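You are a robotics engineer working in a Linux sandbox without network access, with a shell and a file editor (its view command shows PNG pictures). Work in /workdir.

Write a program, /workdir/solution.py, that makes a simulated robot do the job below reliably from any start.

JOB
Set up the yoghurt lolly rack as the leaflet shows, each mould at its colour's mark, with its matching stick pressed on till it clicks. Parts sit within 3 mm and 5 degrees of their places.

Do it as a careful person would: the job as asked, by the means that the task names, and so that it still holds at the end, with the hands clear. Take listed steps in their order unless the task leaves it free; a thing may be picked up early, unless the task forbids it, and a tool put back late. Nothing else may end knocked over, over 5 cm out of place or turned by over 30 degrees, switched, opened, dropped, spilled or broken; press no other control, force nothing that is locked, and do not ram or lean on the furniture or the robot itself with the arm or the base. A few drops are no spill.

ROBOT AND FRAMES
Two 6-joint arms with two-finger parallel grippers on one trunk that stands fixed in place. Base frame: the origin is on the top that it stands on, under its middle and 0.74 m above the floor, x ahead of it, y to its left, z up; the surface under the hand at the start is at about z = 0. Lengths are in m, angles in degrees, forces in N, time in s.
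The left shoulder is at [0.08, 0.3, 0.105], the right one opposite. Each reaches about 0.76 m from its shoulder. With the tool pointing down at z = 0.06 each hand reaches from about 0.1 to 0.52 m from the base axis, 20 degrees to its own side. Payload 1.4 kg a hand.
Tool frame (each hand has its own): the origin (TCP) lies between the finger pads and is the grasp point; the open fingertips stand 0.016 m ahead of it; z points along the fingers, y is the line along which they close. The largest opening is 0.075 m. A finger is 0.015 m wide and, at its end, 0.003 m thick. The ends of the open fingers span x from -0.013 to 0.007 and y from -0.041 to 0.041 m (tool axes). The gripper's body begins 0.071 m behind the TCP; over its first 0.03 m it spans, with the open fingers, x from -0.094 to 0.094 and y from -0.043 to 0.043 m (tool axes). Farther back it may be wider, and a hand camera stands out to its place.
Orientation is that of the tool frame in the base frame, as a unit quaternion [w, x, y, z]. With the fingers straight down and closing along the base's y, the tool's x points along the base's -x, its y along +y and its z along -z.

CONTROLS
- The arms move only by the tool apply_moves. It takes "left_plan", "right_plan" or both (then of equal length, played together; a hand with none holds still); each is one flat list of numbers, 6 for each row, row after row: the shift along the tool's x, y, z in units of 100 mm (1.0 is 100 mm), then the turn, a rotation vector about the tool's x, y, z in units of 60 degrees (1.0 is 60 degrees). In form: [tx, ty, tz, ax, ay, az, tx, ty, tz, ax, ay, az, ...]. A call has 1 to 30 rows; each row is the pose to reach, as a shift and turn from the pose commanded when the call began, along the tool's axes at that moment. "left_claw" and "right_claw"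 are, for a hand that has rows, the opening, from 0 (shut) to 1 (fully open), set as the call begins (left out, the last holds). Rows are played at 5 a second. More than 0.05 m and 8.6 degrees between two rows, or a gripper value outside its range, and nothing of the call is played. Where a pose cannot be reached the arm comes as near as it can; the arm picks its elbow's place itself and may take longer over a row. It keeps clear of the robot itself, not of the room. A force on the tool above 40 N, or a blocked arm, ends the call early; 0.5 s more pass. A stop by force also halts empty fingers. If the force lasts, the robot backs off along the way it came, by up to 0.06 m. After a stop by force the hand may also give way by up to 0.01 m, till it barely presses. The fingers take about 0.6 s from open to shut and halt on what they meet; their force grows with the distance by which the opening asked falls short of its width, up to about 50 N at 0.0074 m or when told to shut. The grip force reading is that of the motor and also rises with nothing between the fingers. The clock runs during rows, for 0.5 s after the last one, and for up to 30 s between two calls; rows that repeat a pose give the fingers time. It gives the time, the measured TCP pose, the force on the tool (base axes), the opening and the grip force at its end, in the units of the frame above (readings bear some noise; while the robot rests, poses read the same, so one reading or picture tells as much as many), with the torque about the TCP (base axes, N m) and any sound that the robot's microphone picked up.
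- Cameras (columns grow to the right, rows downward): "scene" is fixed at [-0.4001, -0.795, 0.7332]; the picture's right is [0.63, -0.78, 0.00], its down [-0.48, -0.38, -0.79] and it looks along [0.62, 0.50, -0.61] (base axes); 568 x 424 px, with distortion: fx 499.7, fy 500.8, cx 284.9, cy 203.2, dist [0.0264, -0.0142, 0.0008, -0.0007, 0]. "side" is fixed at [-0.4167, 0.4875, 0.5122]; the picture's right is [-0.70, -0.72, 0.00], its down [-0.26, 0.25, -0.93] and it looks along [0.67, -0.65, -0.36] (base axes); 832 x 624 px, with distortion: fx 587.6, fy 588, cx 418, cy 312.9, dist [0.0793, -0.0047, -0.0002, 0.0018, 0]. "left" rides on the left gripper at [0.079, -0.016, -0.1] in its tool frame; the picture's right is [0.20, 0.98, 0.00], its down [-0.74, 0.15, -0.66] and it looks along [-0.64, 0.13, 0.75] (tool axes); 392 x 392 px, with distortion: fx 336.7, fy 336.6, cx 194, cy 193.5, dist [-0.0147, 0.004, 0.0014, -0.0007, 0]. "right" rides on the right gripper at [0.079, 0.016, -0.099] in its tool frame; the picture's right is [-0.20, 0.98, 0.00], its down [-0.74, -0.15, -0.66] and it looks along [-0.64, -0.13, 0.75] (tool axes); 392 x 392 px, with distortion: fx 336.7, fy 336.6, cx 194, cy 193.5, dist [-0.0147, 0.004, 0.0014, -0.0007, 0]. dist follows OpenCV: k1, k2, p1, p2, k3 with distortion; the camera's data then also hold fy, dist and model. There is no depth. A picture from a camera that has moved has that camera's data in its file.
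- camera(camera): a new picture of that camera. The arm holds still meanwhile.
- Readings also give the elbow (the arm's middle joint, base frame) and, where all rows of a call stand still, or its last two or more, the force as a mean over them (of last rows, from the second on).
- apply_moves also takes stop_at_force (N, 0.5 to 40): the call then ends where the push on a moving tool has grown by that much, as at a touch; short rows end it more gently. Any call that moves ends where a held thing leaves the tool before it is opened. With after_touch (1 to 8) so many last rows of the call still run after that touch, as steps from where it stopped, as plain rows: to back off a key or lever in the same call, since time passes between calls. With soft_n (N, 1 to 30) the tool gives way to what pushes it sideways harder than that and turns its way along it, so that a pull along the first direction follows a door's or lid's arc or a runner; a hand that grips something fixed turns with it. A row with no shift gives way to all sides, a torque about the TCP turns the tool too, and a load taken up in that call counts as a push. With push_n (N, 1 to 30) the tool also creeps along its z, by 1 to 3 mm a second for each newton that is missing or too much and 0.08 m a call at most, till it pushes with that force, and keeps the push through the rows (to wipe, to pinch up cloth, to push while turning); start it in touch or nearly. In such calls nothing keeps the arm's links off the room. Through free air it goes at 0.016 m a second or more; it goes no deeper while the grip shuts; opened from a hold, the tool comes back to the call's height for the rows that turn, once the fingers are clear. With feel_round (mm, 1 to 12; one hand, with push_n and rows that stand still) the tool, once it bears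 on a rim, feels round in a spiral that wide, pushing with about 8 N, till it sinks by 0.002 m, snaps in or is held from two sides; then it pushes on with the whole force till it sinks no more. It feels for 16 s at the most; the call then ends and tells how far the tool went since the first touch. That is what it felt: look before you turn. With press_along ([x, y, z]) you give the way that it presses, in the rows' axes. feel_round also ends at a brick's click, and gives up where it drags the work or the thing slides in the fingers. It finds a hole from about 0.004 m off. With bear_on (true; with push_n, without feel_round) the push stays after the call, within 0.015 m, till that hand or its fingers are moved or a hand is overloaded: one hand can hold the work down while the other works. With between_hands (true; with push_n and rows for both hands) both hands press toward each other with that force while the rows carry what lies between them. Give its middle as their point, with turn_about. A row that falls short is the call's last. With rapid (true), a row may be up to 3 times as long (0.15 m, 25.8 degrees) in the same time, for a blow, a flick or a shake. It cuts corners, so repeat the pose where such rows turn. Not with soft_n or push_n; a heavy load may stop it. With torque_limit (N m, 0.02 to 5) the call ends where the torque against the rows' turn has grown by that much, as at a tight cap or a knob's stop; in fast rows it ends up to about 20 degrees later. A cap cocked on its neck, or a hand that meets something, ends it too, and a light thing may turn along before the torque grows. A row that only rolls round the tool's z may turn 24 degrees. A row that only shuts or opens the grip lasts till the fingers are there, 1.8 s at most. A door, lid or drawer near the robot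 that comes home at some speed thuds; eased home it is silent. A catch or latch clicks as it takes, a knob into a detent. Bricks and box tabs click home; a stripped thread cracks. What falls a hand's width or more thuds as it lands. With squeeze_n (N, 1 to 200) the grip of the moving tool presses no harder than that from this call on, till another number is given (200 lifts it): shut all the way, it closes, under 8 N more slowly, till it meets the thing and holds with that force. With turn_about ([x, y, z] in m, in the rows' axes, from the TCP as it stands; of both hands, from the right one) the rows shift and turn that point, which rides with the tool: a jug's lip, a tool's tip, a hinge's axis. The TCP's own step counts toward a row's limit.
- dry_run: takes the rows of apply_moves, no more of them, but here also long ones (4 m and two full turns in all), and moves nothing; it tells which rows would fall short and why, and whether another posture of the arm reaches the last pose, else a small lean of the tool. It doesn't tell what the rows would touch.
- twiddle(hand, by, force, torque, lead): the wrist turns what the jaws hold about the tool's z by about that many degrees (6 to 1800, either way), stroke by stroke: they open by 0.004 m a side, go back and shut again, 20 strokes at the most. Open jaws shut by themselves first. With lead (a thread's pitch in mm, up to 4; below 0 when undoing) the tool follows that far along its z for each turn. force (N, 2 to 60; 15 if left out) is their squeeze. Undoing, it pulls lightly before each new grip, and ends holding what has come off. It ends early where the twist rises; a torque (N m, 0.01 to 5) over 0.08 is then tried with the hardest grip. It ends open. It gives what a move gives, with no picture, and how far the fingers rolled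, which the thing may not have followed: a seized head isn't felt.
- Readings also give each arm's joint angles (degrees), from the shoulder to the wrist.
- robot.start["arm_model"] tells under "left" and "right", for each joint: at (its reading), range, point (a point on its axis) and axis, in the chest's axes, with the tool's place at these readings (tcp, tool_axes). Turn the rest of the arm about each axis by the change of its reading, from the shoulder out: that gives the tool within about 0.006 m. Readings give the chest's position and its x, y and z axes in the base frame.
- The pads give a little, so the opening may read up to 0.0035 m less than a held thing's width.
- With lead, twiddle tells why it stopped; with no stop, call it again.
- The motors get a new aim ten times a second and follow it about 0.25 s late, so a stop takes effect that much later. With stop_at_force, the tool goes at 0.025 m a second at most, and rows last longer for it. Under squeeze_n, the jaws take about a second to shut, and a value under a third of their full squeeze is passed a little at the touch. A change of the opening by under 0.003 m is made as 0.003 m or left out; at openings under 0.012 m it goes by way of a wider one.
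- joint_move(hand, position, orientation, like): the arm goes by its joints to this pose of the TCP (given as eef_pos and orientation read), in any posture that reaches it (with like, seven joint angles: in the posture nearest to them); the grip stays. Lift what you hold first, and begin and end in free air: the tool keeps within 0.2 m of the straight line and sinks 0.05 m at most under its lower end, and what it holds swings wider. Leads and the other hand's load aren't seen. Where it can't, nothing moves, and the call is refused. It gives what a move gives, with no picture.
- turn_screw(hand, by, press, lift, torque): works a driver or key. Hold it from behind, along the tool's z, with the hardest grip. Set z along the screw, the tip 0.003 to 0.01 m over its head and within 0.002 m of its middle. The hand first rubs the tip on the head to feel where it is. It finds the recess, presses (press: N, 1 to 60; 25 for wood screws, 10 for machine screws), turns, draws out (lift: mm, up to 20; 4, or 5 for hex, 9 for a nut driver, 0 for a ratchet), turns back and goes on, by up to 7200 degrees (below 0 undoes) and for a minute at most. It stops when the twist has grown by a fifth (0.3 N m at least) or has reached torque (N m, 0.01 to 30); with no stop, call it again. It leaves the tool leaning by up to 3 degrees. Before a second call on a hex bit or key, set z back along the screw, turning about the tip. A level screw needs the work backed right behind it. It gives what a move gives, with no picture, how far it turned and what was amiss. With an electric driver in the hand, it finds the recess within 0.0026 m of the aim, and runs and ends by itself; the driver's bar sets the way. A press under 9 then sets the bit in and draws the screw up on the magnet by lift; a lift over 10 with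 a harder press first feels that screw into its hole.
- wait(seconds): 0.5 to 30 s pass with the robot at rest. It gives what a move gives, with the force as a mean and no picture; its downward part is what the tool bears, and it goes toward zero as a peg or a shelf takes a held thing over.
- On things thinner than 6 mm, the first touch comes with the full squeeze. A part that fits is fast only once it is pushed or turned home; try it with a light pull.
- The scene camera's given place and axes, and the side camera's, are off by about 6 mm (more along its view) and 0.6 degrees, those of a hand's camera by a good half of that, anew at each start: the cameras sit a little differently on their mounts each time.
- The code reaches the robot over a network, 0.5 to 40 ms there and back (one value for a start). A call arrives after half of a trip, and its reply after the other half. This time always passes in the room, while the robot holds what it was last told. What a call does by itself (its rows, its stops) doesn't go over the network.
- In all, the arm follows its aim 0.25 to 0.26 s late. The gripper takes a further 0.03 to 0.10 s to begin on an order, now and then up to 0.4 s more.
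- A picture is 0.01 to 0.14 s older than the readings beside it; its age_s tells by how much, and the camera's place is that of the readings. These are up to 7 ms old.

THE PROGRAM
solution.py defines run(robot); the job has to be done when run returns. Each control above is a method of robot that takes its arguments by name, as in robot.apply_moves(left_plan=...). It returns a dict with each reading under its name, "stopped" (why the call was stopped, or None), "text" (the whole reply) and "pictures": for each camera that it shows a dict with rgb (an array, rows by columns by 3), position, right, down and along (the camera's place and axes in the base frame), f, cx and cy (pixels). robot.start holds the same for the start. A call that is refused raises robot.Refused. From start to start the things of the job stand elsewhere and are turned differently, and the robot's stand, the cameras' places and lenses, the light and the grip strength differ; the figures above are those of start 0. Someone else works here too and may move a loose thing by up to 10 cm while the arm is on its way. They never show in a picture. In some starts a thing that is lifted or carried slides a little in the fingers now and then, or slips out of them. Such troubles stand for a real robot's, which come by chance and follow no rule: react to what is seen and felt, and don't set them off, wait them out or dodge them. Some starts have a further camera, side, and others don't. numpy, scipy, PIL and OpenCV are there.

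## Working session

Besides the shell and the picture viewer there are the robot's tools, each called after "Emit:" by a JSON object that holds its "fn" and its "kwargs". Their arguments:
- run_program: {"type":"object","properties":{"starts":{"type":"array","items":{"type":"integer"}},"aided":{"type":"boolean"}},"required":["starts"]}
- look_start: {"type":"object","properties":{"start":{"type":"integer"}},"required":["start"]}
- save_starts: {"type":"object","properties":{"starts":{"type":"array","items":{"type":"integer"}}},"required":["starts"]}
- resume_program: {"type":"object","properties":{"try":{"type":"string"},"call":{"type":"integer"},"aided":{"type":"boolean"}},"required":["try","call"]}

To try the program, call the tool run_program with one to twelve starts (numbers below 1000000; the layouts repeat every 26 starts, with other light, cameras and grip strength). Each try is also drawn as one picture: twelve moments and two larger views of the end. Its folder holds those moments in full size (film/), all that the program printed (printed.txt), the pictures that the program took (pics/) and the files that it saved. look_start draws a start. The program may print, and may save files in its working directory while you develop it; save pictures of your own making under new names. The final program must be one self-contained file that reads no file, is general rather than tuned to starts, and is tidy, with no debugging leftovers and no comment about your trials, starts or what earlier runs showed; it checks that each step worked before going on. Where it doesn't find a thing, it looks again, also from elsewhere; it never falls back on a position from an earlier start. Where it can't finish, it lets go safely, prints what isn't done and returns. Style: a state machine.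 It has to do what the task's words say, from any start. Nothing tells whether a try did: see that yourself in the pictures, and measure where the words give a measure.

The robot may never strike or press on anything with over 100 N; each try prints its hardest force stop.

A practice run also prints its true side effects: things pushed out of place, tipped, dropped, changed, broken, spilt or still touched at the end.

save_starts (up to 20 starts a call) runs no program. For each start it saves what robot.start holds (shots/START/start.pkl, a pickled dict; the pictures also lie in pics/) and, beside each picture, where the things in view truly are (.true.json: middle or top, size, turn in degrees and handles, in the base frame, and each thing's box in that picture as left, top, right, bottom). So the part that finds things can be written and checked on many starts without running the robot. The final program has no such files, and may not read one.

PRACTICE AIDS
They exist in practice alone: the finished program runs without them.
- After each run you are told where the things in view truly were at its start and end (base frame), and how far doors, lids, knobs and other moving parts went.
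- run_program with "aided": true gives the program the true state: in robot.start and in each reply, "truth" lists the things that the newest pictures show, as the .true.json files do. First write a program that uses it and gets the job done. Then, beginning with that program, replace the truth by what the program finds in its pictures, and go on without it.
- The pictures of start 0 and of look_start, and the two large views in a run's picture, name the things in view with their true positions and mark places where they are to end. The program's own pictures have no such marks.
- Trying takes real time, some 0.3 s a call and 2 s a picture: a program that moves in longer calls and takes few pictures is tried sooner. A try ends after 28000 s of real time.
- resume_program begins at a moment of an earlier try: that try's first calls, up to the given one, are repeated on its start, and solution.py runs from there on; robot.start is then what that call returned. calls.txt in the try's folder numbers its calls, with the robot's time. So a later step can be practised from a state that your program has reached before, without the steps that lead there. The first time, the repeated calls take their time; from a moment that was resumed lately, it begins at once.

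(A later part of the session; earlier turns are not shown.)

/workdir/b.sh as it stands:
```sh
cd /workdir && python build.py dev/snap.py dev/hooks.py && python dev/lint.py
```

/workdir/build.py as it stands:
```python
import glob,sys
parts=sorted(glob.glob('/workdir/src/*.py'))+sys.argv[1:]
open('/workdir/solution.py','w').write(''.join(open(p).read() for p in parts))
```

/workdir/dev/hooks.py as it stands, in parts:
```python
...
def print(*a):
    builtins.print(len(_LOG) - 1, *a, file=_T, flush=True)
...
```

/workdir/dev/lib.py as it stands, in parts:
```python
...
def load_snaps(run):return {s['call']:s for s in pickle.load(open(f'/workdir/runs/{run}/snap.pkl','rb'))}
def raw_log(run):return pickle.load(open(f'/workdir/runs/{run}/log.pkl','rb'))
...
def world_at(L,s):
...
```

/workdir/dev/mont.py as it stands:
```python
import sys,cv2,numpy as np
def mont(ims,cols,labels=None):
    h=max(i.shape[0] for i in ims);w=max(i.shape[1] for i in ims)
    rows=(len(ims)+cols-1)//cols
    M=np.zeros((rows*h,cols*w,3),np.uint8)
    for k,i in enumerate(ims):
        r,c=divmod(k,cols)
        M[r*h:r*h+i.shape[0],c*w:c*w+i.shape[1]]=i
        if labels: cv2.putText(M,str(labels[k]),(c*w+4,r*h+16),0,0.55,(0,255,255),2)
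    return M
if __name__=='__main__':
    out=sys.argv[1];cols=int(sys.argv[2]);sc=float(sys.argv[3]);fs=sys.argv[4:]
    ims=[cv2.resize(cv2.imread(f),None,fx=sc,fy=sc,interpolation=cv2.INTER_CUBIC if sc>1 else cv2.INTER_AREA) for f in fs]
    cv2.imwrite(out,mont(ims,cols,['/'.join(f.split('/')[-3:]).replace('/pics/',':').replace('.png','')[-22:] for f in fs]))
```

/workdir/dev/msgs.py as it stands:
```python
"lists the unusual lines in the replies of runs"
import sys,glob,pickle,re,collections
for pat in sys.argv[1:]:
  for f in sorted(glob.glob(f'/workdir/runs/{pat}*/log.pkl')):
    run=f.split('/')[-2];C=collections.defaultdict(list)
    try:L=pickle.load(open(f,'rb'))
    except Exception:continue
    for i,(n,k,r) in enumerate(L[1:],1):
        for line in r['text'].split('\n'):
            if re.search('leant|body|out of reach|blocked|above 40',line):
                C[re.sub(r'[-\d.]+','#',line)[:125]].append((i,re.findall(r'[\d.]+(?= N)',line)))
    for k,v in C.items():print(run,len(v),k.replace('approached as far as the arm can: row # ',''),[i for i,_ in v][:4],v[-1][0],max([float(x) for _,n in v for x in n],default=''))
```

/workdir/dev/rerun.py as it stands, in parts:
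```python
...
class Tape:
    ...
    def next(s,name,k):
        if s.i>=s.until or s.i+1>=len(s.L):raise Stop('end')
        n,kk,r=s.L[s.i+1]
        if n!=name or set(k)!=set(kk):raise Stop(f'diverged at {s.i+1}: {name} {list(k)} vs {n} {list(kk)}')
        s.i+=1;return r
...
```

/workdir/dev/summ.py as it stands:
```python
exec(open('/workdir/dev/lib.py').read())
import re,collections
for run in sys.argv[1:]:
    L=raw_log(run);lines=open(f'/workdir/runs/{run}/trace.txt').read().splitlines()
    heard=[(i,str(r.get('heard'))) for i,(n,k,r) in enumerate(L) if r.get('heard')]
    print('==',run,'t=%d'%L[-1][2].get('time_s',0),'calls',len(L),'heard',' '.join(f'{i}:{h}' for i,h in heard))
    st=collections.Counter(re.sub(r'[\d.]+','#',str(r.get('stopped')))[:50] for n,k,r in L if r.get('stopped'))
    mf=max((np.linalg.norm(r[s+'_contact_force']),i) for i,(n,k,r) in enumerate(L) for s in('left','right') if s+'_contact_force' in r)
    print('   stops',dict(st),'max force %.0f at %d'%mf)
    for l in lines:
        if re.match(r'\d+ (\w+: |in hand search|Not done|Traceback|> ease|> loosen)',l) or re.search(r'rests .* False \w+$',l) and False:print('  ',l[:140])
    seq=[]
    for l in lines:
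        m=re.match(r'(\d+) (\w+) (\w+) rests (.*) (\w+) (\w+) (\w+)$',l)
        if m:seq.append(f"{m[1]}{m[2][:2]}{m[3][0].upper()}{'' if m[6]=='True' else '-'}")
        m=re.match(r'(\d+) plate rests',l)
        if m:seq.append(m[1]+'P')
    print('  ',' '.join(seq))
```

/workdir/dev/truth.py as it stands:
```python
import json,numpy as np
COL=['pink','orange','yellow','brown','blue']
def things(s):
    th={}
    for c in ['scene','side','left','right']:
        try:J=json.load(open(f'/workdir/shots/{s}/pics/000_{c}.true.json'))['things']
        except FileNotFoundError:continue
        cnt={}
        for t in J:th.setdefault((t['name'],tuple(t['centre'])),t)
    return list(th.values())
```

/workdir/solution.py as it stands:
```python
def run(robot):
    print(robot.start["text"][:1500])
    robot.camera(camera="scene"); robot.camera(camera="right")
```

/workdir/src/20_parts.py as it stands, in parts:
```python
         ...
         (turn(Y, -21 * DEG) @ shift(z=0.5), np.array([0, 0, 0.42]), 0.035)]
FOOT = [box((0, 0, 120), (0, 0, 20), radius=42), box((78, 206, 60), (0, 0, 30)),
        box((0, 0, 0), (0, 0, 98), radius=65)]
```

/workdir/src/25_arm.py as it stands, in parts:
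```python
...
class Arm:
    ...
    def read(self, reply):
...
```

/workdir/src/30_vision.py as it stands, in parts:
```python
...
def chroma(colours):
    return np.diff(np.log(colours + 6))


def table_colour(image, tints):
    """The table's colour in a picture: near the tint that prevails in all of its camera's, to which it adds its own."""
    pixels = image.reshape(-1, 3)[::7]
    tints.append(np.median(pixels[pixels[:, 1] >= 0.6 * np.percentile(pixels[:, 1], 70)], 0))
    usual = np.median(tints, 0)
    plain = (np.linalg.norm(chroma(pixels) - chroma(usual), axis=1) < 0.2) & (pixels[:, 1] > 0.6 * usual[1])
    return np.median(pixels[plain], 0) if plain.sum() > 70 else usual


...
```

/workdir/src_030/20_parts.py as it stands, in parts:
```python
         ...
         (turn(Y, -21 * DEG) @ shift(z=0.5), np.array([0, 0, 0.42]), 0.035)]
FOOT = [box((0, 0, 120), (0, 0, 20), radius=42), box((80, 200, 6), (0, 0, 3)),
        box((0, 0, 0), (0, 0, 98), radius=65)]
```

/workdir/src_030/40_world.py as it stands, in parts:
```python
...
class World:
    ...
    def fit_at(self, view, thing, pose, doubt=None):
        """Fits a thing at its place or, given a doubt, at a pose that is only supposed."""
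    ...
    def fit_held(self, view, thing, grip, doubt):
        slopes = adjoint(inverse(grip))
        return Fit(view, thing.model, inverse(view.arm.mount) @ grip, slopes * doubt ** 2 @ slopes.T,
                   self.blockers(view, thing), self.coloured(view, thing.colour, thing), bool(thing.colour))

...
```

```bash
cd /workdir && cat > tmp/t21.py <<'EOF'
exec(open('/workdir/dev/lib.py').read())
def old(image):
    logs = np.log(image + 6)
    plain = np.linalg.norm(logs[..., :2] - logs[..., 1:] - (0.05,0.17), axis=-1) < 0.2
    pixels = image[plain & (image[..., 1] > 70)]
    return np.median(pixels[::7], 0) if len(pixels) > 500 else np.array([137, 130, 109])
for d in sorted(glob.glob('/workdir/runs/030_start*'))[::2]+glob.glob('/workdir/runs/02[78]_start11[38]')+glob.glob('/workdir/runs/028_start123'):
    o=[]
    for side in('left','right'):
        tints=[];A=[];B=[]
        for f in sorted(glob.glob(f'{d}/pics/*_{side}.png'))[1:]:
            im=cv2.GaussianBlur(cv2.imread(f)[...,::-1].astype(np.float32),(0,0),0.8);A.append(old(im));B.append(table_colour(im,tints))
        A,B=np.array(A),np.array(B);dc=np.linalg.norm(chroma(A)-chroma(B),axis=1);db=np.abs(np.log(A[:,1]/B[:,1]))
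        o.append(f'dchroma {np.median(dc):.3f} {dc.max():.3f} dbright {db.max():.2f} sd {np.linalg.norm(chroma(A).std(0)):.3f}>{np.linalg.norm(chroma(B).std(0)):.3f}')
    print(d[-3:],' | '.join(o))
EOF
python tmp/t21.py; sed -n 60,110p dev/lib.py; cat dev/feat.py
```

```text
127 dchroma 0.004 0.021 dbright 0.06 sd 0.024>0.026 | dchroma 0.003 0.043 dbright 0.13 sd 0.021>0.021
129 dchroma 0.013 0.049 dbright 0.69 sd 0.022>0.021 | dchroma 0.141 0.311 dbright 0.65 sd 0.079>0.022
132 dchroma 0.003 0.006 dbright 0.02 sd 0.022>0.023 | dchroma 0.005 0.051 dbright 0.31 sd 0.026>0.029
136 dchroma 0.006 0.020 dbright 0.04 sd 0.023>0.024 | dchroma 0.001 0.017 dbright 0.13 sd 0.022>0.022
140 dchroma 0.002 0.029 dbright 0.09 sd 0.025>0.025 | dchroma 0.001 0.028 dbright 0.13 sd 0.022>0.022
142 dchroma 0.001 0.011 dbright 0.03 sd 0.027>0.026 | dchroma 0.001 0.026 dbright 0.04 sd 0.025>0.026
113 dchroma 0.006 0.048 dbright 0.08 sd 0.027>0.025 | dchroma 0.002 0.012 dbright 0.03 sd 0.023>0.024
118 dchroma 0.005 0.016 dbright 0.07 sd 0.024>0.022 | dchroma 0.007 0.068 dbright 0.08 sd 0.027>0.023
123 dchroma 0.004 0.019 dbright 0.06 sd 0.026>0.027 | dchroma 0.006 0.051 dbright 0.17 sd 0.020>0.020
    return L
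def views_of(run,w=None):
    L=load_log(run);w=w or World(L[0][2]);V=[]
    for n,k,r in L[1:]:
        if n=='camera':
            a=w.arms[k['camera']=='right'];V.append(w.add_view(r['pictures'][a.side],a))
        else:
            for a in w.arms:
                if a.side+'_plan' in k:a.read(r)
    return w,V
def overlay(w,v,k=1.0):
    im=bgr(v,k)
    for th in w.things:
        if (th.place or th.holder) and th.model:
            Z=inverse(v.pose)@th.pose
            if apply(Z,th.model.corners)[:,2].max()>.05:
                P=apply(Z,th.model.trace(v,Z)[0]);P=P[P[:,2]>.03];dots(im,v.project(P),k,(0,255,0) if any(p is th.place for p,_,_ in v.sightings) else(0,0,255),0)
    return im
def load_snaps(run):return {s['call']:s for s in pickle.load(open(f'/workdir/runs/{run}/snap.pkl','rb'))}
def raw_log(run):return pickle.load(open(f'/workdir/runs/{run}/log.pkl','rb'))
def picture_at(L,i):
    (side,p),=L[i][2]['pictures'].items();return side,{**p,'rgb':cv2.imdecode(p['rgb'],1) if p['rgb'].ndim<3 else p['rgb']}
def world_at(L,s):
    "a world like the snapshot's, and the snapshot's view"
    w=World(L[0][2]);side,p=picture_at(L,s['call']);arm=w.arms[side=='right']
    for a,e,q in zip(w.arms,s['errors'],s['q']):a.set_errors(e);a.q=q
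    for t in w.things:
        d=s['things'].get(t.name)
        if d and d['held']:w.take(t,arm,GRASPS[t.kind][0],d['grip'])
        elif d:w.put(t,d['pose'],spread(.3,.5));t.misses=3*d['lost'];t.fitted=d['fitted']
    w.covariance[:110,:110]*=1e-4;arm.gap=s['gap'];v=View(p,arm,w.other(arm).boxes());v.pose=s['camera'];v.cover_gripper();w.mask_wood(v);return w,v
def show(run,calls,cols=4,k=1.0,out='a'):
    L=raw_log(run);S=load_snaps(run);ims=[]
    calls=[c for c in calls if c in S]
    for c in calls:
        s=S[c];w,v=world_at(L,s);im=bgr(v,k,1.15);y=32
        for f in s['fits']:
            dots(im,f['pixels'].astype(float),k,(0,255,0) if f['good'] else(0,0,255),1 if k>1.2 else 0)
            if s['things'][f['name']]['held'] or not f['good']:cv2.putText(im,'%s n%d s%.2f !%.1f'%(f['name'],f['count'],f['share'],f['surprise']),(2,y),0,.4,(255,0,255),1);y+=13
        ims.append(im)
    cv2.imwrite(f'/workdir/tmp/{out}.png',mont(ims,cols,calls))
def rebuild(run,call):
    "world at the last snapshot before this call, with the arms as at this call"
    L=raw_log(run);S=load_snaps(run);c=max(k for k in S if k<=call);w,v=world_at(L,S[c])
    for i in range(1,call+1):
        n,k,r=L[i]
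        for a in w.arms:
            if n=='apply_moves' and a.side+'_plan' in k:a.read(r)
    return w
def limiting(sp,q):
    fr=sp.arm.frames(q);out=[]
exec(open('/workdir/dev/lib.py').read())
run,name=sys.argv[1:3];L=raw_log(run);S=load_snaps(run);ims=[]
for c in map(int,sys.argv[3:]):
    w,v=world_at(L,S[c]);th=[t for t in w.things if t.name==name][0];print(table_colour(v.image))
    f=w.fit_held(v,th,th.grip,HOLDS[0]) if th.holder else w.fit_at(v,th,th.pose,NUDGE)
    o,found=v.find_edges(f.pixels,f.normals,f.channels,2);ok=found&(np.abs(o)<1)
    for im in (bgr(v,1.5),cv2.cvtColor(cv2.resize((v.features[CHANNELS[th.colour]]*255).astype(np.uint8),None,fx=1.5,fy=1.5),cv2.COLOR_GRAY2BGR)):
        dots(im,f.pixels[ok],1.5);dots(im,f.pixels[~found],1.5,(0,0,255));dots(im,f.pixels[found&~ok],1.5,(255,0,255));ims.append(im[:450,100:500])
cv2.imwrite('/workdir/tmp/a.png',np.hstack(ims))
```

```bash
cd /workdir && cat tmp/f0.txt tmp/f1.txt | sort -n | sed -E 's/ [0-9]+s / /' > tmp/feas_new.txt; sed -i 's/box((78, 206, 60), (0, 0, 30))/box((80, 200, 6), (0, 0, 3))/' src/20_parts.py; sh feas.sh | sed -E 's/ [0-9]+s / /' > tmp/feas_old.txt; sed -i 's/box((80, 200, 6), (0, 0, 3))/box((78, 206, 60), (0, 0, 30))/' src/20_parts.py; diff tmp/feas_old.txt tmp/feas_new.txt; sed -i 's/> 0.6 \* usual\[1\]/> 0.5 * usual[1]/' src/30_vision.py; python tmp/t21.py
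```

```text
9c9
< 8 s_3R/54 s_8[5]RL/36 s_7RLR
---
> 8 s_3R/54 s_9R> s_2R/36 s_7RLR
13c13
< 12 m2R/29 m5R> s_4R/48 s_5R> s_2R/29 s_5R> s_2R/29
---
> 12 m2R/29 m5L> s_4R/48 s_5R> s_2R/29 s_5R> s_2R/29
20c20
< 19 m4R> s_5RL s_3R/54 s_5R> s_2R/29 s_6RLR
---
> 19 m4R> s_5RL s_3R/54 s_6R> s_2R/29 s_6RLR
127 dchroma 0.001 0.007 dbright 0.04 sd 0.024>0.025 | dchroma 0.002 0.043 dbright 0.07 sd 0.021>0.021
129 dchroma 0.005 0.048 dbright 0.37 sd 0.022>0.023 | dchroma 0.143 0.314 dbright 0.67 sd 0.079>0.021
132 dchroma 0.005 0.020 dbright 0.05 sd 0.022>0.024 | dchroma 0.002 0.035 dbright 0.17 sd 0.026>0.027
136 dchroma 0.005 0.020 dbright 0.04 sd 0.023>0.023 | dchroma 0.001 0.028 dbright 0.10 sd 0.022>0.022
140 dchroma 0.002 0.061 dbright 0.11 sd 0.025>0.027 | dchroma 0.002 0.038 dbright 0.20 sd 0.022>0.023
142 dchroma 0.002 0.017 dbright 0.14 sd 0.027>0.027 | dchroma 0.002 0.022 dbright 0.11 sd 0.025>0.026
113 dchroma 0.008 0.063 dbright 0.26 sd 0.027>0.023 | dchroma 0.005 0.017 dbright 0.16 sd 0.023>0.025
118 dchroma 0.003 0.019 dbright 0.08 sd 0.024>0.024 | dchroma 0.008 0.070 dbright 0.07 sd 0.027>0.022
123 dchroma 0.002 0.007 dbright 0.03 sd 0.026>0.027 | dchroma 0.007 0.054 dbright 0.31 sd 0.020>0.020
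```

```bash
cd /workdir && sed -i 's/> 0.5 \* usual\[1\]/> 0.55 * usual[1]/' src/30_vision.py; sed -i 's/;print(table_colour(v.image))//' dev/feat.py; python dev/feat.py 031_start129 'orange stick' 338 348; cp tmp/a.png tmp/b.png; python dev/feat.py 031_start129 'brown stick' 391 393; python -c "
import cv2,numpy as np
cv2.imwrite('tmp/a.png',cv2.resize(np.vstack([cv2.imread('tmp/b.png'),cv2.imread('tmp/a.png')]),None,fx=.75,fy=.75,interpolation=cv2.INTER_AREA))"; sh b.sh | tail -3
```

```text
unused globals ['SLOT', 'UPRIGHT', '_', '_JOB', 'os']
unused members []
unknown self attrs []Traceback (most recent call last):
  File "/workdir/dev/feat.py", line 6, in <module>
    o,found=v.find_edges(f.pixels,f.normals,f.channels,2);ok=found&(np.abs(o)<1)
            ~~~~~~~~~~~~^^^^^^^^^^^^^^^^^^^^^^^^^^^^^^^^^
TypeError: View.find_edges() missing 1 required positional argument: 'lenient'
Traceback (most recent call last):
  File "/workdir/dev/feat.py", line 6, in <module>
    o,found=v.find_edges(f.pixels,f.normals,f.channels,2);ok=found&(np.abs(o)<1)
            ~~~~~~~~~~~~^^^^^^^^^^^^^^^^^^^^^^^^^^^^^^^^^
TypeError: View.find_edges() missing 1 required positional argument: 'lenient'
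```

View /workdir/tmp/a.png

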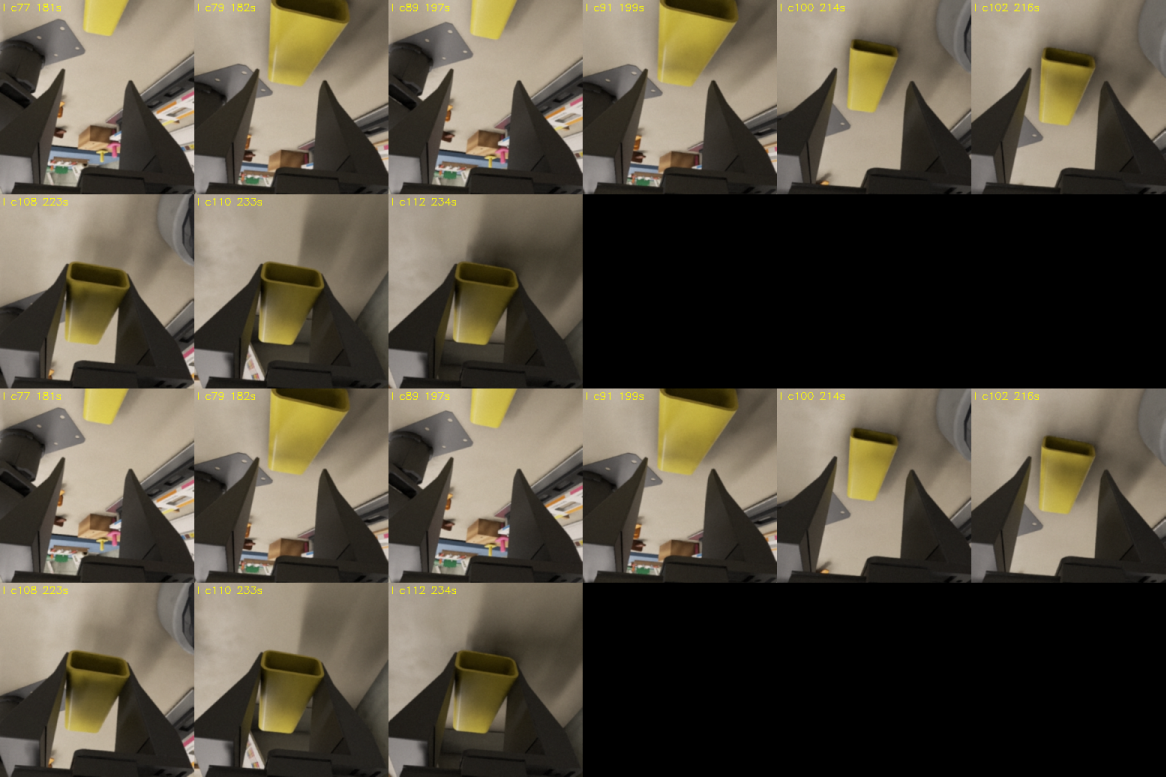

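```bash
cd /workdir && rm tmp/a.png tmp/b.png; python - <<'EOF'
exec(open('/workdir/dev/lib.py').read())
run='031_start129';L=raw_log(run);S=load_snaps(run);import collections
R=collections.defaultdict(list)
for c,s in S.items():
    if s['side']!='right' or c<40 or c>640:continue
    w,v=world_at(L,s)
    for f in s['fits']:
        th=next(t for t in w.things if t.name==f['name'])
        if f['count']<40 or not th.colour:continue
        g=w.fit_held(v,th,th.grip,HOLDS[1]) if th.holder else w.fit_at(v,th,th.pose,JUST_PUT)
        R[th.colour].append((f['share'],g.share))
for k,r in R.items():print(k,len(r),np.mean(r,0),np.percentile(r,15,axis=0))
EOF
cat > dev/fault.py <<'EOF'


_in_place = Job.in_place; _FAULT = {'pink': 1, 'orange': 99, 'yellow': 99}
def _ip(s, thing):
    import sys
    if thing.kind == 'mould' and s.thing.kind == 'stick' and _FAULT.get(thing.colour):
        if sys._getframe(1).f_code.co_name == 'align' or _FAULT[thing.colour] in range(2, 99):
            _FAULT[thing.colour] -= 1; return False
    if thing.kind == 'mould' and s.thing is thing and _FAULT.get(thing.colour, 0) in range(2, 99): _FAULT[thing.colour] = 0
    return _in_place(s, thing)
Job.in_place = _ip
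EOF
python build.py dev/snap.py dev/fault.py dev/hooks.py
```

```text
blue 52 [0.846 0.956] [0.641 0.924]
pink 42 [0.888 0.945] [0.76  0.908]
orange 42 [0.871 0.937] [0.729 0.899]
yellow 40 [0.9   0.936] [0.817 0.888]
brown 41 [0.847 0.792] [0.827 0.703]
```

Emit:
{"fn": "run_program", "kwargs": {"starts": [129,1054,1074,1019,1079,1068]}}

```text
start 129: the program ran to its end; ended at 1024 s after 690 calls; force stops 0; side effects: none; picture: runs/037_start129/film.png
truly, at the start (base frame, m): rack base middle [0.297, -0.127, 0.033], turned -45.0 degrees; slotted plate middle [0.363, -0.041, 0.018], turned -43.0 degrees; lolly mould middle [0.075, 0.099, 0.043], turned -171.0 degrees; lolly mould middle [0.128, 0.214, 0.043], turned -51.0 degrees; lolly mould middle [0.018, -0.138, 0.012], turned 54.0 degrees; lolly mould middle [0.095, 0.005, 0.043], turned -137.0 degrees; lolly mould middle [0.185, 0.175, 0.043], turned 90.0 degrees; lolly stick middle [0.472, -0.286, 0.054], turned 128.0 degrees; lolly stick middle [0.225, -0.359, 0.018], turned 28.0 degrees; lolly stick middle [0.569, -0.371, 0.055], turned -45.0 degrees; lolly stick middle [0.413, -0.492, 0.018], turned -168.0 degrees; lolly stick middle [0.59, -0.209, 0.018], turned -166.0 degrees; stick block middle [0.537, -0.339, 0.028], turned -45.0 degrees; plate rest middle [0.363, -0.041, 0.007], turned -43.0 degrees; leaflet middle [0.519, 0.095, 0.133], turned -45.0 degrees
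truly, at the end (base frame, m): rack base middle [0.297, -0.127, 0.033], turned -45.0 degrees; slotted plate middle [0.297, -0.126, 0.054], turned -45.0 degrees; lolly mould middle [0.206, -0.036, 0.049], turned 135.0 degrees; lolly mould middle [0.252, -0.082, 0.049], turned -45.0 degrees; lolly mould middle [0.296, -0.127, 0.049], turned -45.0 degrees; lolly mould middle [0.341, -0.172, 0.049], turned 135.0 degrees; lolly mould middle [0.387, -0.218, 0.049], turned -45.0 degrees; lolly stick middle [0.206, -0.036, 0.084], turned 135.0 degrees; lolly stick middle [0.252, -0.082, 0.084], turned 135.0 degrees; lolly stick middle [0.296, -0.127, 0.084], turned -45.0 degrees; lolly stick middle [0.342, -0.172, 0.084], turned -45.0 degrees; lolly stick middle [0.387, -0.218, 0.084], turned 135.0 degrees; stick block middle [0.537, -0.339, 0.028], turned -45.0 degrees; plate rest middle [0.363, -0.041, 0.007], turned -43.0 degrees; leaflet middle [0.519, 0.095, 0.133], turned -45.0 degrees
fitted 11 calls 691 wall 1859 cpu 219

start 1054: the program ran to its end; ended at 811 s after 562 calls; force stops 0; side effects: none; picture: runs/037_start1054/film.png
truly, at the start (base frame, m): rack base middle [0.227, -0.182, 0.033], turned -94.0 degrees; slotted plate middle [0.345, -0.2, 0.018], turned -90.0 degrees; lolly mould middle [0.128, 0.181, 0.043], turned 62.0 degrees; lolly mould middle [0.278, 0.209, 0.043], turned 21.0 degrees; lolly mould middle [0.11, -0.018, 0.043], turned 49.0 degrees; lolly mould middle [0.257, 0.102, 0.043], turned -114.0 degrees; lolly mould middle [0.339, 0.111, 0.043], turned -91.0 degrees; lolly stick middle [0.24, -0.475, 0.055], turned -90.0 degrees; lolly stick middle [-0.023, -0.453, 0.018], turned -176.0 degrees; lolly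 stick middle [0.364, -0.678, 0.018], turned 165.0 degrees; lolly stick middle [0.091, -0.62, 0.018], turned -1.0 degrees; lolly stick middle [0.307, -0.435, 0.053], turned 143.0 degrees; plate rest middle [0.345, -0.2, 0.007], turned -90.0 degrees; leaflet middle [0.521, -0.167, 0.133], turned -94.0 degrees; stick block middle [0.24, -0.52, 0.028], turned -90.0 degrees
truly, at the end (base frame, m): rack base middle [0.227, -0.182, 0.033], turned -94.0 degrees; slotted plate middle [0.227, -0.182, 0.054], turned -94.0 degrees; lolly mould middle [0.236, -0.055, 0.049], turned 86.0 degrees; lolly mould middle [0.231, -0.118, 0.049], turned -94.0 degrees; lolly mould middle [0.227, -0.182, 0.049], turned 86.0 degrees; lolly mould middle [0.223, -0.245, 0.049], turned -94.0 degrees; lolly mould middle [0.218, -0.31, 0.049], turned 86.0 degrees; lolly stick middle [0.236, -0.054, 0.085], turned 87.0 degrees; lolly stick middle [0.231, -0.117, 0.084], turned -94.0 degrees; lolly stick middle [0.227, -0.181, 0.084], turned 86.0 degrees; lolly stick middle [0.223, -0.246, 0.084], turned 86.0 degrees; lolly stick middle [0.218, -0.311, 0.084], turned 86.0 degrees; stick block middle [0.24, -0.52, 0.028], turned -90.0 degrees; plate rest middle [0.345, -0.2, 0.007], turned -90.0 degrees; leaflet middle [0.521, -0.167, 0.133], turned -94.0 degrees
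fitted 11 calls 563 wall 1431 cpu 126

start 1074: the program ran to its end; ended at 994 s after 656 calls; force stops 0; side effects: none; picture: runs/037_start1074/film.png
truly, at the start (base frame, m): rack base middle [0.216, -0.191, 0.033], turned -88.0 degrees; slotted plate middle [0.341, -0.158, 0.018], turned -92.0 degrees; lolly mould middle [0.274, 0.272, 0.043], turned -65.0 degrees; lolly mould middle [0.325, 0.076, 0.043], turned 39.0 degrees; lolly mould middle [0.142, 0.067, 0.043], turned -151.0 degrees; lolly mould middle [0.214, 0.075, 0.043], turned 106.0 degrees; lolly mould middle [0.445, 0.141, 0.043], turned -57.0 degrees; lolly stick middle [0.363, -0.487, 0.055], turned -96.0 degrees; lolly stick middle [0.116, -0.406, 0.021], turned 101.0 degrees; lolly stick middle [0.128, -0.68, 0.018], turned -176.0 degrees; lolly stick middle [-0.02, -0.412, 0.018], turned 48.0 degrees; lolly stick middle [0.445, -0.461, 0.054], turned 163.0 degrees; leaflet middle [0.507, -0.193, 0.133], turned -87.0 degrees; plate rest middle [0.341, -0.158, 0.007], turned -92.0 degrees; stick block middle [0.358, -0.532, 0.028], turned -96.0 degrees
truly, at the end (base frame, m): rack base middle [0.216, -0.191, 0.033], turned -88.0 degrees; slotted plate middle [0.216, -0.191, 0.054], turned -88.0 degrees; lolly mould middle [0.213, -0.062, 0.049], turned -88.0 degrees; lolly mould middle [0.215, -0.127, 0.049], turned 92.0 degrees; lolly mould middle [0.217, -0.19, 0.049], turned 91.0 degrees; lolly mould middle [0.218, -0.254, 0.049], turned 91.0 degrees; lolly mould middle [0.22, -0.32, 0.049], turned 91.0 degrees; lolly stick middle [0.213, -0.062, 0.084], turned 91.0 degrees; lolly stick middle [0.215, -0.127, 0.084], turned -88.0 degrees; lolly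 stick middle [0.216, -0.189, 0.085], turned 91.0 degrees; lolly stick middle [0.218, -0.255, 0.084], turned -89.0 degrees; lolly stick middle [0.22, -0.32, 0.084], turned 91.0 degrees; stick block middle [0.358, -0.532, 0.028], turned -96.0 degrees; plate rest middle [0.341, -0.158, 0.007], turned -92.0 degrees; leaflet middle [0.507, -0.193, 0.133], turned -87.0 degrees
fitted 11 calls 657 wall 1846 cpu 177

start 1019: the program ran to its end; ended at 1023 s after 684 calls; force stops 0; side effects: none; picture: runs/037_start1019/film.png
truly, at the start (base frame, m): rack base middle [0.259, -0.223, 0.033], turned -87.0 degrees; slotted plate middle [0.389, -0.197, 0.018], turned -82.0 degrees; lolly mould middle [0.288, 0.184, 0.043], turned -86.0 degrees; lolly mould middle [0.236, 0.13, 0.043], turned -93.0 degrees; lolly mould middle [0.069, -0.111, 0.043], turned -56.0 degrees; lolly mould middle [0.167, -0.066, 0.043], turned -100.0 degrees; lolly mould middle [0.366, 0.035, 0.043], turned -6.0 degrees; lolly stick middle [0.317, -0.517, 0.055], turned -95.0 degrees; lolly stick middle [0.131, -0.491, 0.018], turned -78.0 degrees; lolly stick middle [0.31, -0.606, 0.055], turned -95.0 degrees; lolly stick middle [0.102, -0.598, 0.018], turned 109.0 degrees; lolly stick middle [0.387, -0.523, 0.055], turned -95.0 degrees; plate rest middle [0.389, -0.197, 0.007], turned -82.0 degrees; leaflet middle [0.58, -0.318, 0.133], turned -90.0 degrees; stick block middle [0.314, -0.561, 0.028], turned -95.0 degrees
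truly, at the end (base frame, m): rack base middle [0.259, -0.223, 0.033], turned -87.0 degrees; slotted plate middle [0.26, -0.223, 0.054], turned -87.0 degrees; lolly mould middle [0.253, -0.094, 0.049], turned 93.0 degrees; lolly mould middle [0.256, -0.158, 0.049], turned -87.0 degrees; lolly mould middle [0.259, -0.223, 0.049], turned -87.0 degrees; lolly mould middle [0.262, -0.286, 0.049], turned -87.0 degrees; lolly mould middle [0.266, -0.35, 0.049], turned -87.0 degrees; lolly stick middle [0.253, -0.093, 0.084], turned 93.0 degrees; lolly stick middle [0.256, -0.158, 0.084], turned 93.0 degrees; lolly stick middle [0.259, -0.222, 0.084], turned -87.0 degrees; lolly stick middle [0.262, -0.286, 0.084], turned 93.0 degrees; lolly stick middle [0.266, -0.35, 0.084], turned -87.0 degrees; stick block middle [0.314, -0.561, 0.028], turned -95.0 degrees; plate rest middle [0.394, -0.198, 0.007], turned -85.0 degrees; leaflet middle [0.58, -0.318, 0.133], turned -90.0 degrees
fitted 11 calls 685 wall 1845 cpu 189

start 1079: the program ran to its end; ended at 1068 s after 738 calls; force stops 0; side effects: none; picture: runs/037_start1079/film.png
truly, at the start (base frame, m): rack base middle [0.381, -0.207, 0.033], turned -46.0 degrees; slotted plate middle [0.49, -0.131, 0.018], turned -45.0 degrees; lolly mould middle [0.017, -0.172, 0.043], turned 0.0 degrees; lolly mould middle [0.114, 0.163, 0.043], turned -51.0 degrees; lolly mould middle [0.108, -0.067, 0.043], turned 6.0 degrees; lolly mould middle [0.212, -0.02, 0.043], turned -168.0 degrees; lolly mould middle [0.257, 0.025, 0.043], turned -66.0 degrees; lolly stick middle [0.576, -0.378, 0.055], turned -45.0 degrees; lolly stick middle [0.351, -0.424, 0.018], turned -116.0 degrees; lolly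 stick middle [0.667, -0.465, 0.054], turned -157.0 degrees; lolly stick middle [0.578, -0.542, 0.018], turned -103.0 degrees; lolly stick middle [0.722, -0.272, 0.018], turned -136.0 degrees; leaflet middle [0.564, 0.029, 0.133], turned -43.0 degrees; stick block middle [0.608, -0.41, 0.028], turned -45.0 degrees
truly, at the end (base frame, m): rack base middle [0.381, -0.207, 0.033], turned -46.0 degrees; slotted plate middle [0.382, -0.207, 0.054], turned -46.0 degrees; lolly mould middle [0.292, -0.115, 0.049], turned -46.0 degrees; lolly mould middle [0.336, -0.161, 0.049], turned 134.0 degrees; lolly mould middle [0.382, -0.207, 0.049], turned -46.0 degrees; lolly mould middle [0.427, -0.253, 0.049], turned 134.0 degrees; lolly mould middle [0.471, -0.299, 0.049], turned 134.0 degrees; lolly stick middle [0.293, -0.115, 0.085], turned -46.0 degrees; lolly stick middle [0.336, -0.162, 0.084], turned 134.0 degrees; lolly stick middle [0.382, -0.207, 0.084], turned -46.0 degrees; lolly stick middle [0.427, -0.254, 0.084], turned 134.0 degrees; lolly stick middle [0.471, -0.299, 0.084], turned 134.0 degrees; plate rest middle [0.49, -0.131, 0.007], turned -45.0 degrees; stick block middle [0.608, -0.41, 0.028], turned -45.0 degrees; leaflet middle [0.564, 0.029, 0.133], turned -43.0 degrees
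fitted 11 calls 739 wall 1988 cpu 182

start 1068: the program ran to its end; ended at 889 s after 638 calls; force stops 0; side effects: none; picture: runs/037_start1068/film.png
truly, at the start (base frame, m): rack base middle [0.285, -0.243, 0.033], turned -89.0 degrees; slotted plate middle [0.392, -0.219, 0.018], turned -91.0 degrees; lolly mould middle [0.2, 0.099, 0.043], turned -120.0 degrees; lolly mould middle [0.156, 0.17, 0.043], turned -5.0 degrees; lolly mould middle [0.152, -0.023, 0.043], turned 165.0 degrees; lolly mould middle [0.278, 0.006, 0.043], turned -26.0 degrees; lolly mould middle [0.38, 0.034, 0.043], turned 163.0 degrees; lolly stick middle [0.304, -0.487, 0.055], turned -91.0 degrees; lolly stick middle [0.064, -0.469, 0.018], turned -53.0 degrees; lolly stick middle [0.264, -0.732, 0.018], turned 161.0 degrees; lolly stick middle [0.092, -0.59, 0.018], turned -88.0 degrees; lolly stick middle [0.406, -0.492, 0.054], turned 23.0 degrees; plate rest middle [0.392, -0.219, 0.007], turned -91.0 degrees; leaflet middle [0.555, -0.299, 0.133], turned -90.0 degrees; stick block middle [0.304, -0.532, 0.028], turned -91.0 degrees
truly, at the end (base frame, m): rack base middle [0.285, -0.243, 0.033], turned -89.0 degrees; slotted plate middle [0.286, -0.243, 0.054], turned -89.0 degrees; lolly mould middle [0.283, -0.115, 0.049], turned -88.0 degrees; lolly mould middle [0.284, -0.179, 0.049], turned -88.0 degrees; lolly mould middle [0.286, -0.243, 0.049], turned -89.0 degrees; lolly mould middle [0.287, -0.306, 0.049], turned -89.0 degrees; lolly mould middle [0.289, -0.37, 0.049], turned 91.0 degrees; lolly stick middle [0.283, -0.114, 0.084], turned 92.0 degrees; lolly stick middle [0.284, -0.178, 0.085], turned 92.0 degrees; lolly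 stick middle [0.286, -0.242, 0.084], turned 92.0 degrees; lolly stick middle [0.287, -0.306, 0.084], turned 92.0 degrees; lolly stick middle [0.289, -0.371, 0.084], turned 91.0 degrees; stick block middle [0.304, -0.532, 0.028], turned -91.0 degrees; plate rest middle [0.392, -0.219, 0.007], turned -91.0 degrees; leaflet middle [0.556, -0.298, 0.133], turned -90.0 degrees
fitted 11 calls 639 wall 1590 cpu 133
```

```bash
cd /workdir; cp -r src src_037; python dev/summ.py $(cd runs; ls -d 037_*) | cut -c1-200; python dev/msgs.py 037 | cut -c1-190
```

```text
== 037_start1019 t=1023 calls 685 heard 100:thud 395:snap 458:snap 532:snap 639:snap 672:snap
   stops {'stopped in row # (right hand): the held thing left': 1, 'stopped in row # (right hand): the force on the to': 1, 'stopped in row # (left hand): the held thing left ': 1} max force 31 at 508
   44 take: the plate did not come up
   47 carry: the plate has slipped out of the hand
   100 carry: the left arm was stopped: stopped in row 8 (left hand): the held thing left the tool; the commanded pose is now the measured one
   117 in hand search pink mould True
   295 reach: the orange stick is not where it was
   330 align: the orange mould does not seem to sit right
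   481 align: the pink mould does not seem to sit right
   522 > loosen pink stick r 789.6
   553 align: the yellow mould does not seem to sit right
   86P 155piM 191orM 225yeM 258brM 290blM 348orS- 401orS 425brS- 464brS 514piS- 538piS 576yeS- 607yeS- 645yeS 678blS
== 037_start1054 t=811 calls 563 heard 329:snap 408:snap 476:snap 517:snap 550:snap
   stops {'stopped in row # (right hand): the force on the to': 1} max force 10 at 408
   265 align: the orange mould does not seem to sit right
   352 align: the yellow mould does not seem to sit right
   499 align: the pink mould does not seem to sit right
   61P 98piM 132orM 162yeM 198brM 232blM 290orS- 335orS 375yeS- 414yeS 442brS- 482brS 523piS 556blS
== 037_start1068 t=888 calls 639 heard 323:snap 437:snap 510:snap 587:snap 626:snap
   stops {'stopped in row # (right hand): the force on the to': 1} max force 30 at 562
   265 align: the orange mould does not seem to sit right
   378 align: the yellow mould does not seem to sit right
   533 align: the pink mould does not seem to sit right
   577 > loosen pink stick r 813.1
   63P 101piM 139orM 175yeM 212brM 248blM 290orS- 329orS 360yeS- 404yeS- 443yeS 474brS- 516brS 568piS- 593piS 632blS
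== 037_start1074 t=994 calls 657 heard 386:snap 492:snap 561:snap 608:snap 644:snap
   stops {'stopped in row # (right hand): the force on the to': 2} max force 12 at 608
   194 in hand search brown mould False
   305 align: the orange mould does not seem to sit right
   330 reach: the orange stick is not where it was
   438 align: the yellow mould does not seem to sit right
   584 align: the pink mould does not seem to sit right
   69P 104piM 138orM 172yeM 205brM 237blM- 272blM 327orS- 392orS 418yeS- 459yeS- 498yeS 567brS 614piS 650blS
== 037_start1079 t=1067 calls 739 heard 368:snap 436:snap 506:snap 552:snap 726:snap
   stops {'stopped in row # (right hand): the force on the to': 3} max force 11 at 436
   130 > ease orange mould r None
   177 > ease yellow mould r None
   308 align: the orange mould does not seem to sit right
   528 align: the pink mould does not seem to sit right
   593 reach: the yellow stick is not where it was
   620 align: the yellow mould does not seem to sit right
   646 reach: the yellow stick is not where it was
   654 reach: the yellow stick is not where it was
   60P 96piM 146orM 192yeM 228brM 262blM 292orS- 332orS- 374orS 400brS- 442brS 471blS- 512blS 558piS 643yeS- 689yeS- 732yeS
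== 037_start129 t=1023 calls 691 heard 349:snap 472:snap 516:snap 602:snap 678:snap
   stops {'stopped in row # (right hand): the force on the to': 1, 'stopped in row # (right hand): the held thing left': 1} max force 9 at 677
   191 > ease orange mould r None
   291 align: the orange mould does not seem to sit right
   360 reach: the brown stick is not where it was
   404 carry: the right arm was stopped: stopped in row 15 (right hand): the held thing left the tool; the commanded pose is now the measured o
   494 align: the pink mould does not seem to sit right
   540 align: the yellow mould does not seem to sit right
   75P 129yeM 164piM 207orM 241brM 275blM 314orS- 355orS 391brS- 439blS- 478blS 522piS 566yeS- 608yeS 639brS- 684brS
037_start1074 1 left hand out of reach, (row #: joint # at its end (# is at the shoulder); short by # [332] 332 
037_start1079 2 right hand out of reach, (row #: joint # at its end (# is at the shoulder); short by  [595, 648] 648 
```

```bash
cd /workdir && cat final.sh && sh final.sh 2>&1 | tail -30 && wc -l solution.py && diff -rq src src_037
```

```text
cd /workdir && cat src/*.py | grep -v "# DEV" > solution.py && python -m py_compile solution.py && python dev/lint.py | tail -3
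awk 'length > 120 {print FILENAME": "FNR": "length}' solution.py
grep -n "print(\|open(\|truth\|pickle\|import " solution.py
wc -l solution.py
unused globals ['SLOT', 'UPRIGHT', '_']
unused members []
unknown self attrs []
8:import contextlib
9:import itertools
11:import cv2
12:import numpy as np
2267:                print(f"{state.__name__}: {trouble}")
2706:        print("Not done: " + ", ".join(undone) if undone else "The rack is set up.")
2710 solution.py
2710 solution.py
```

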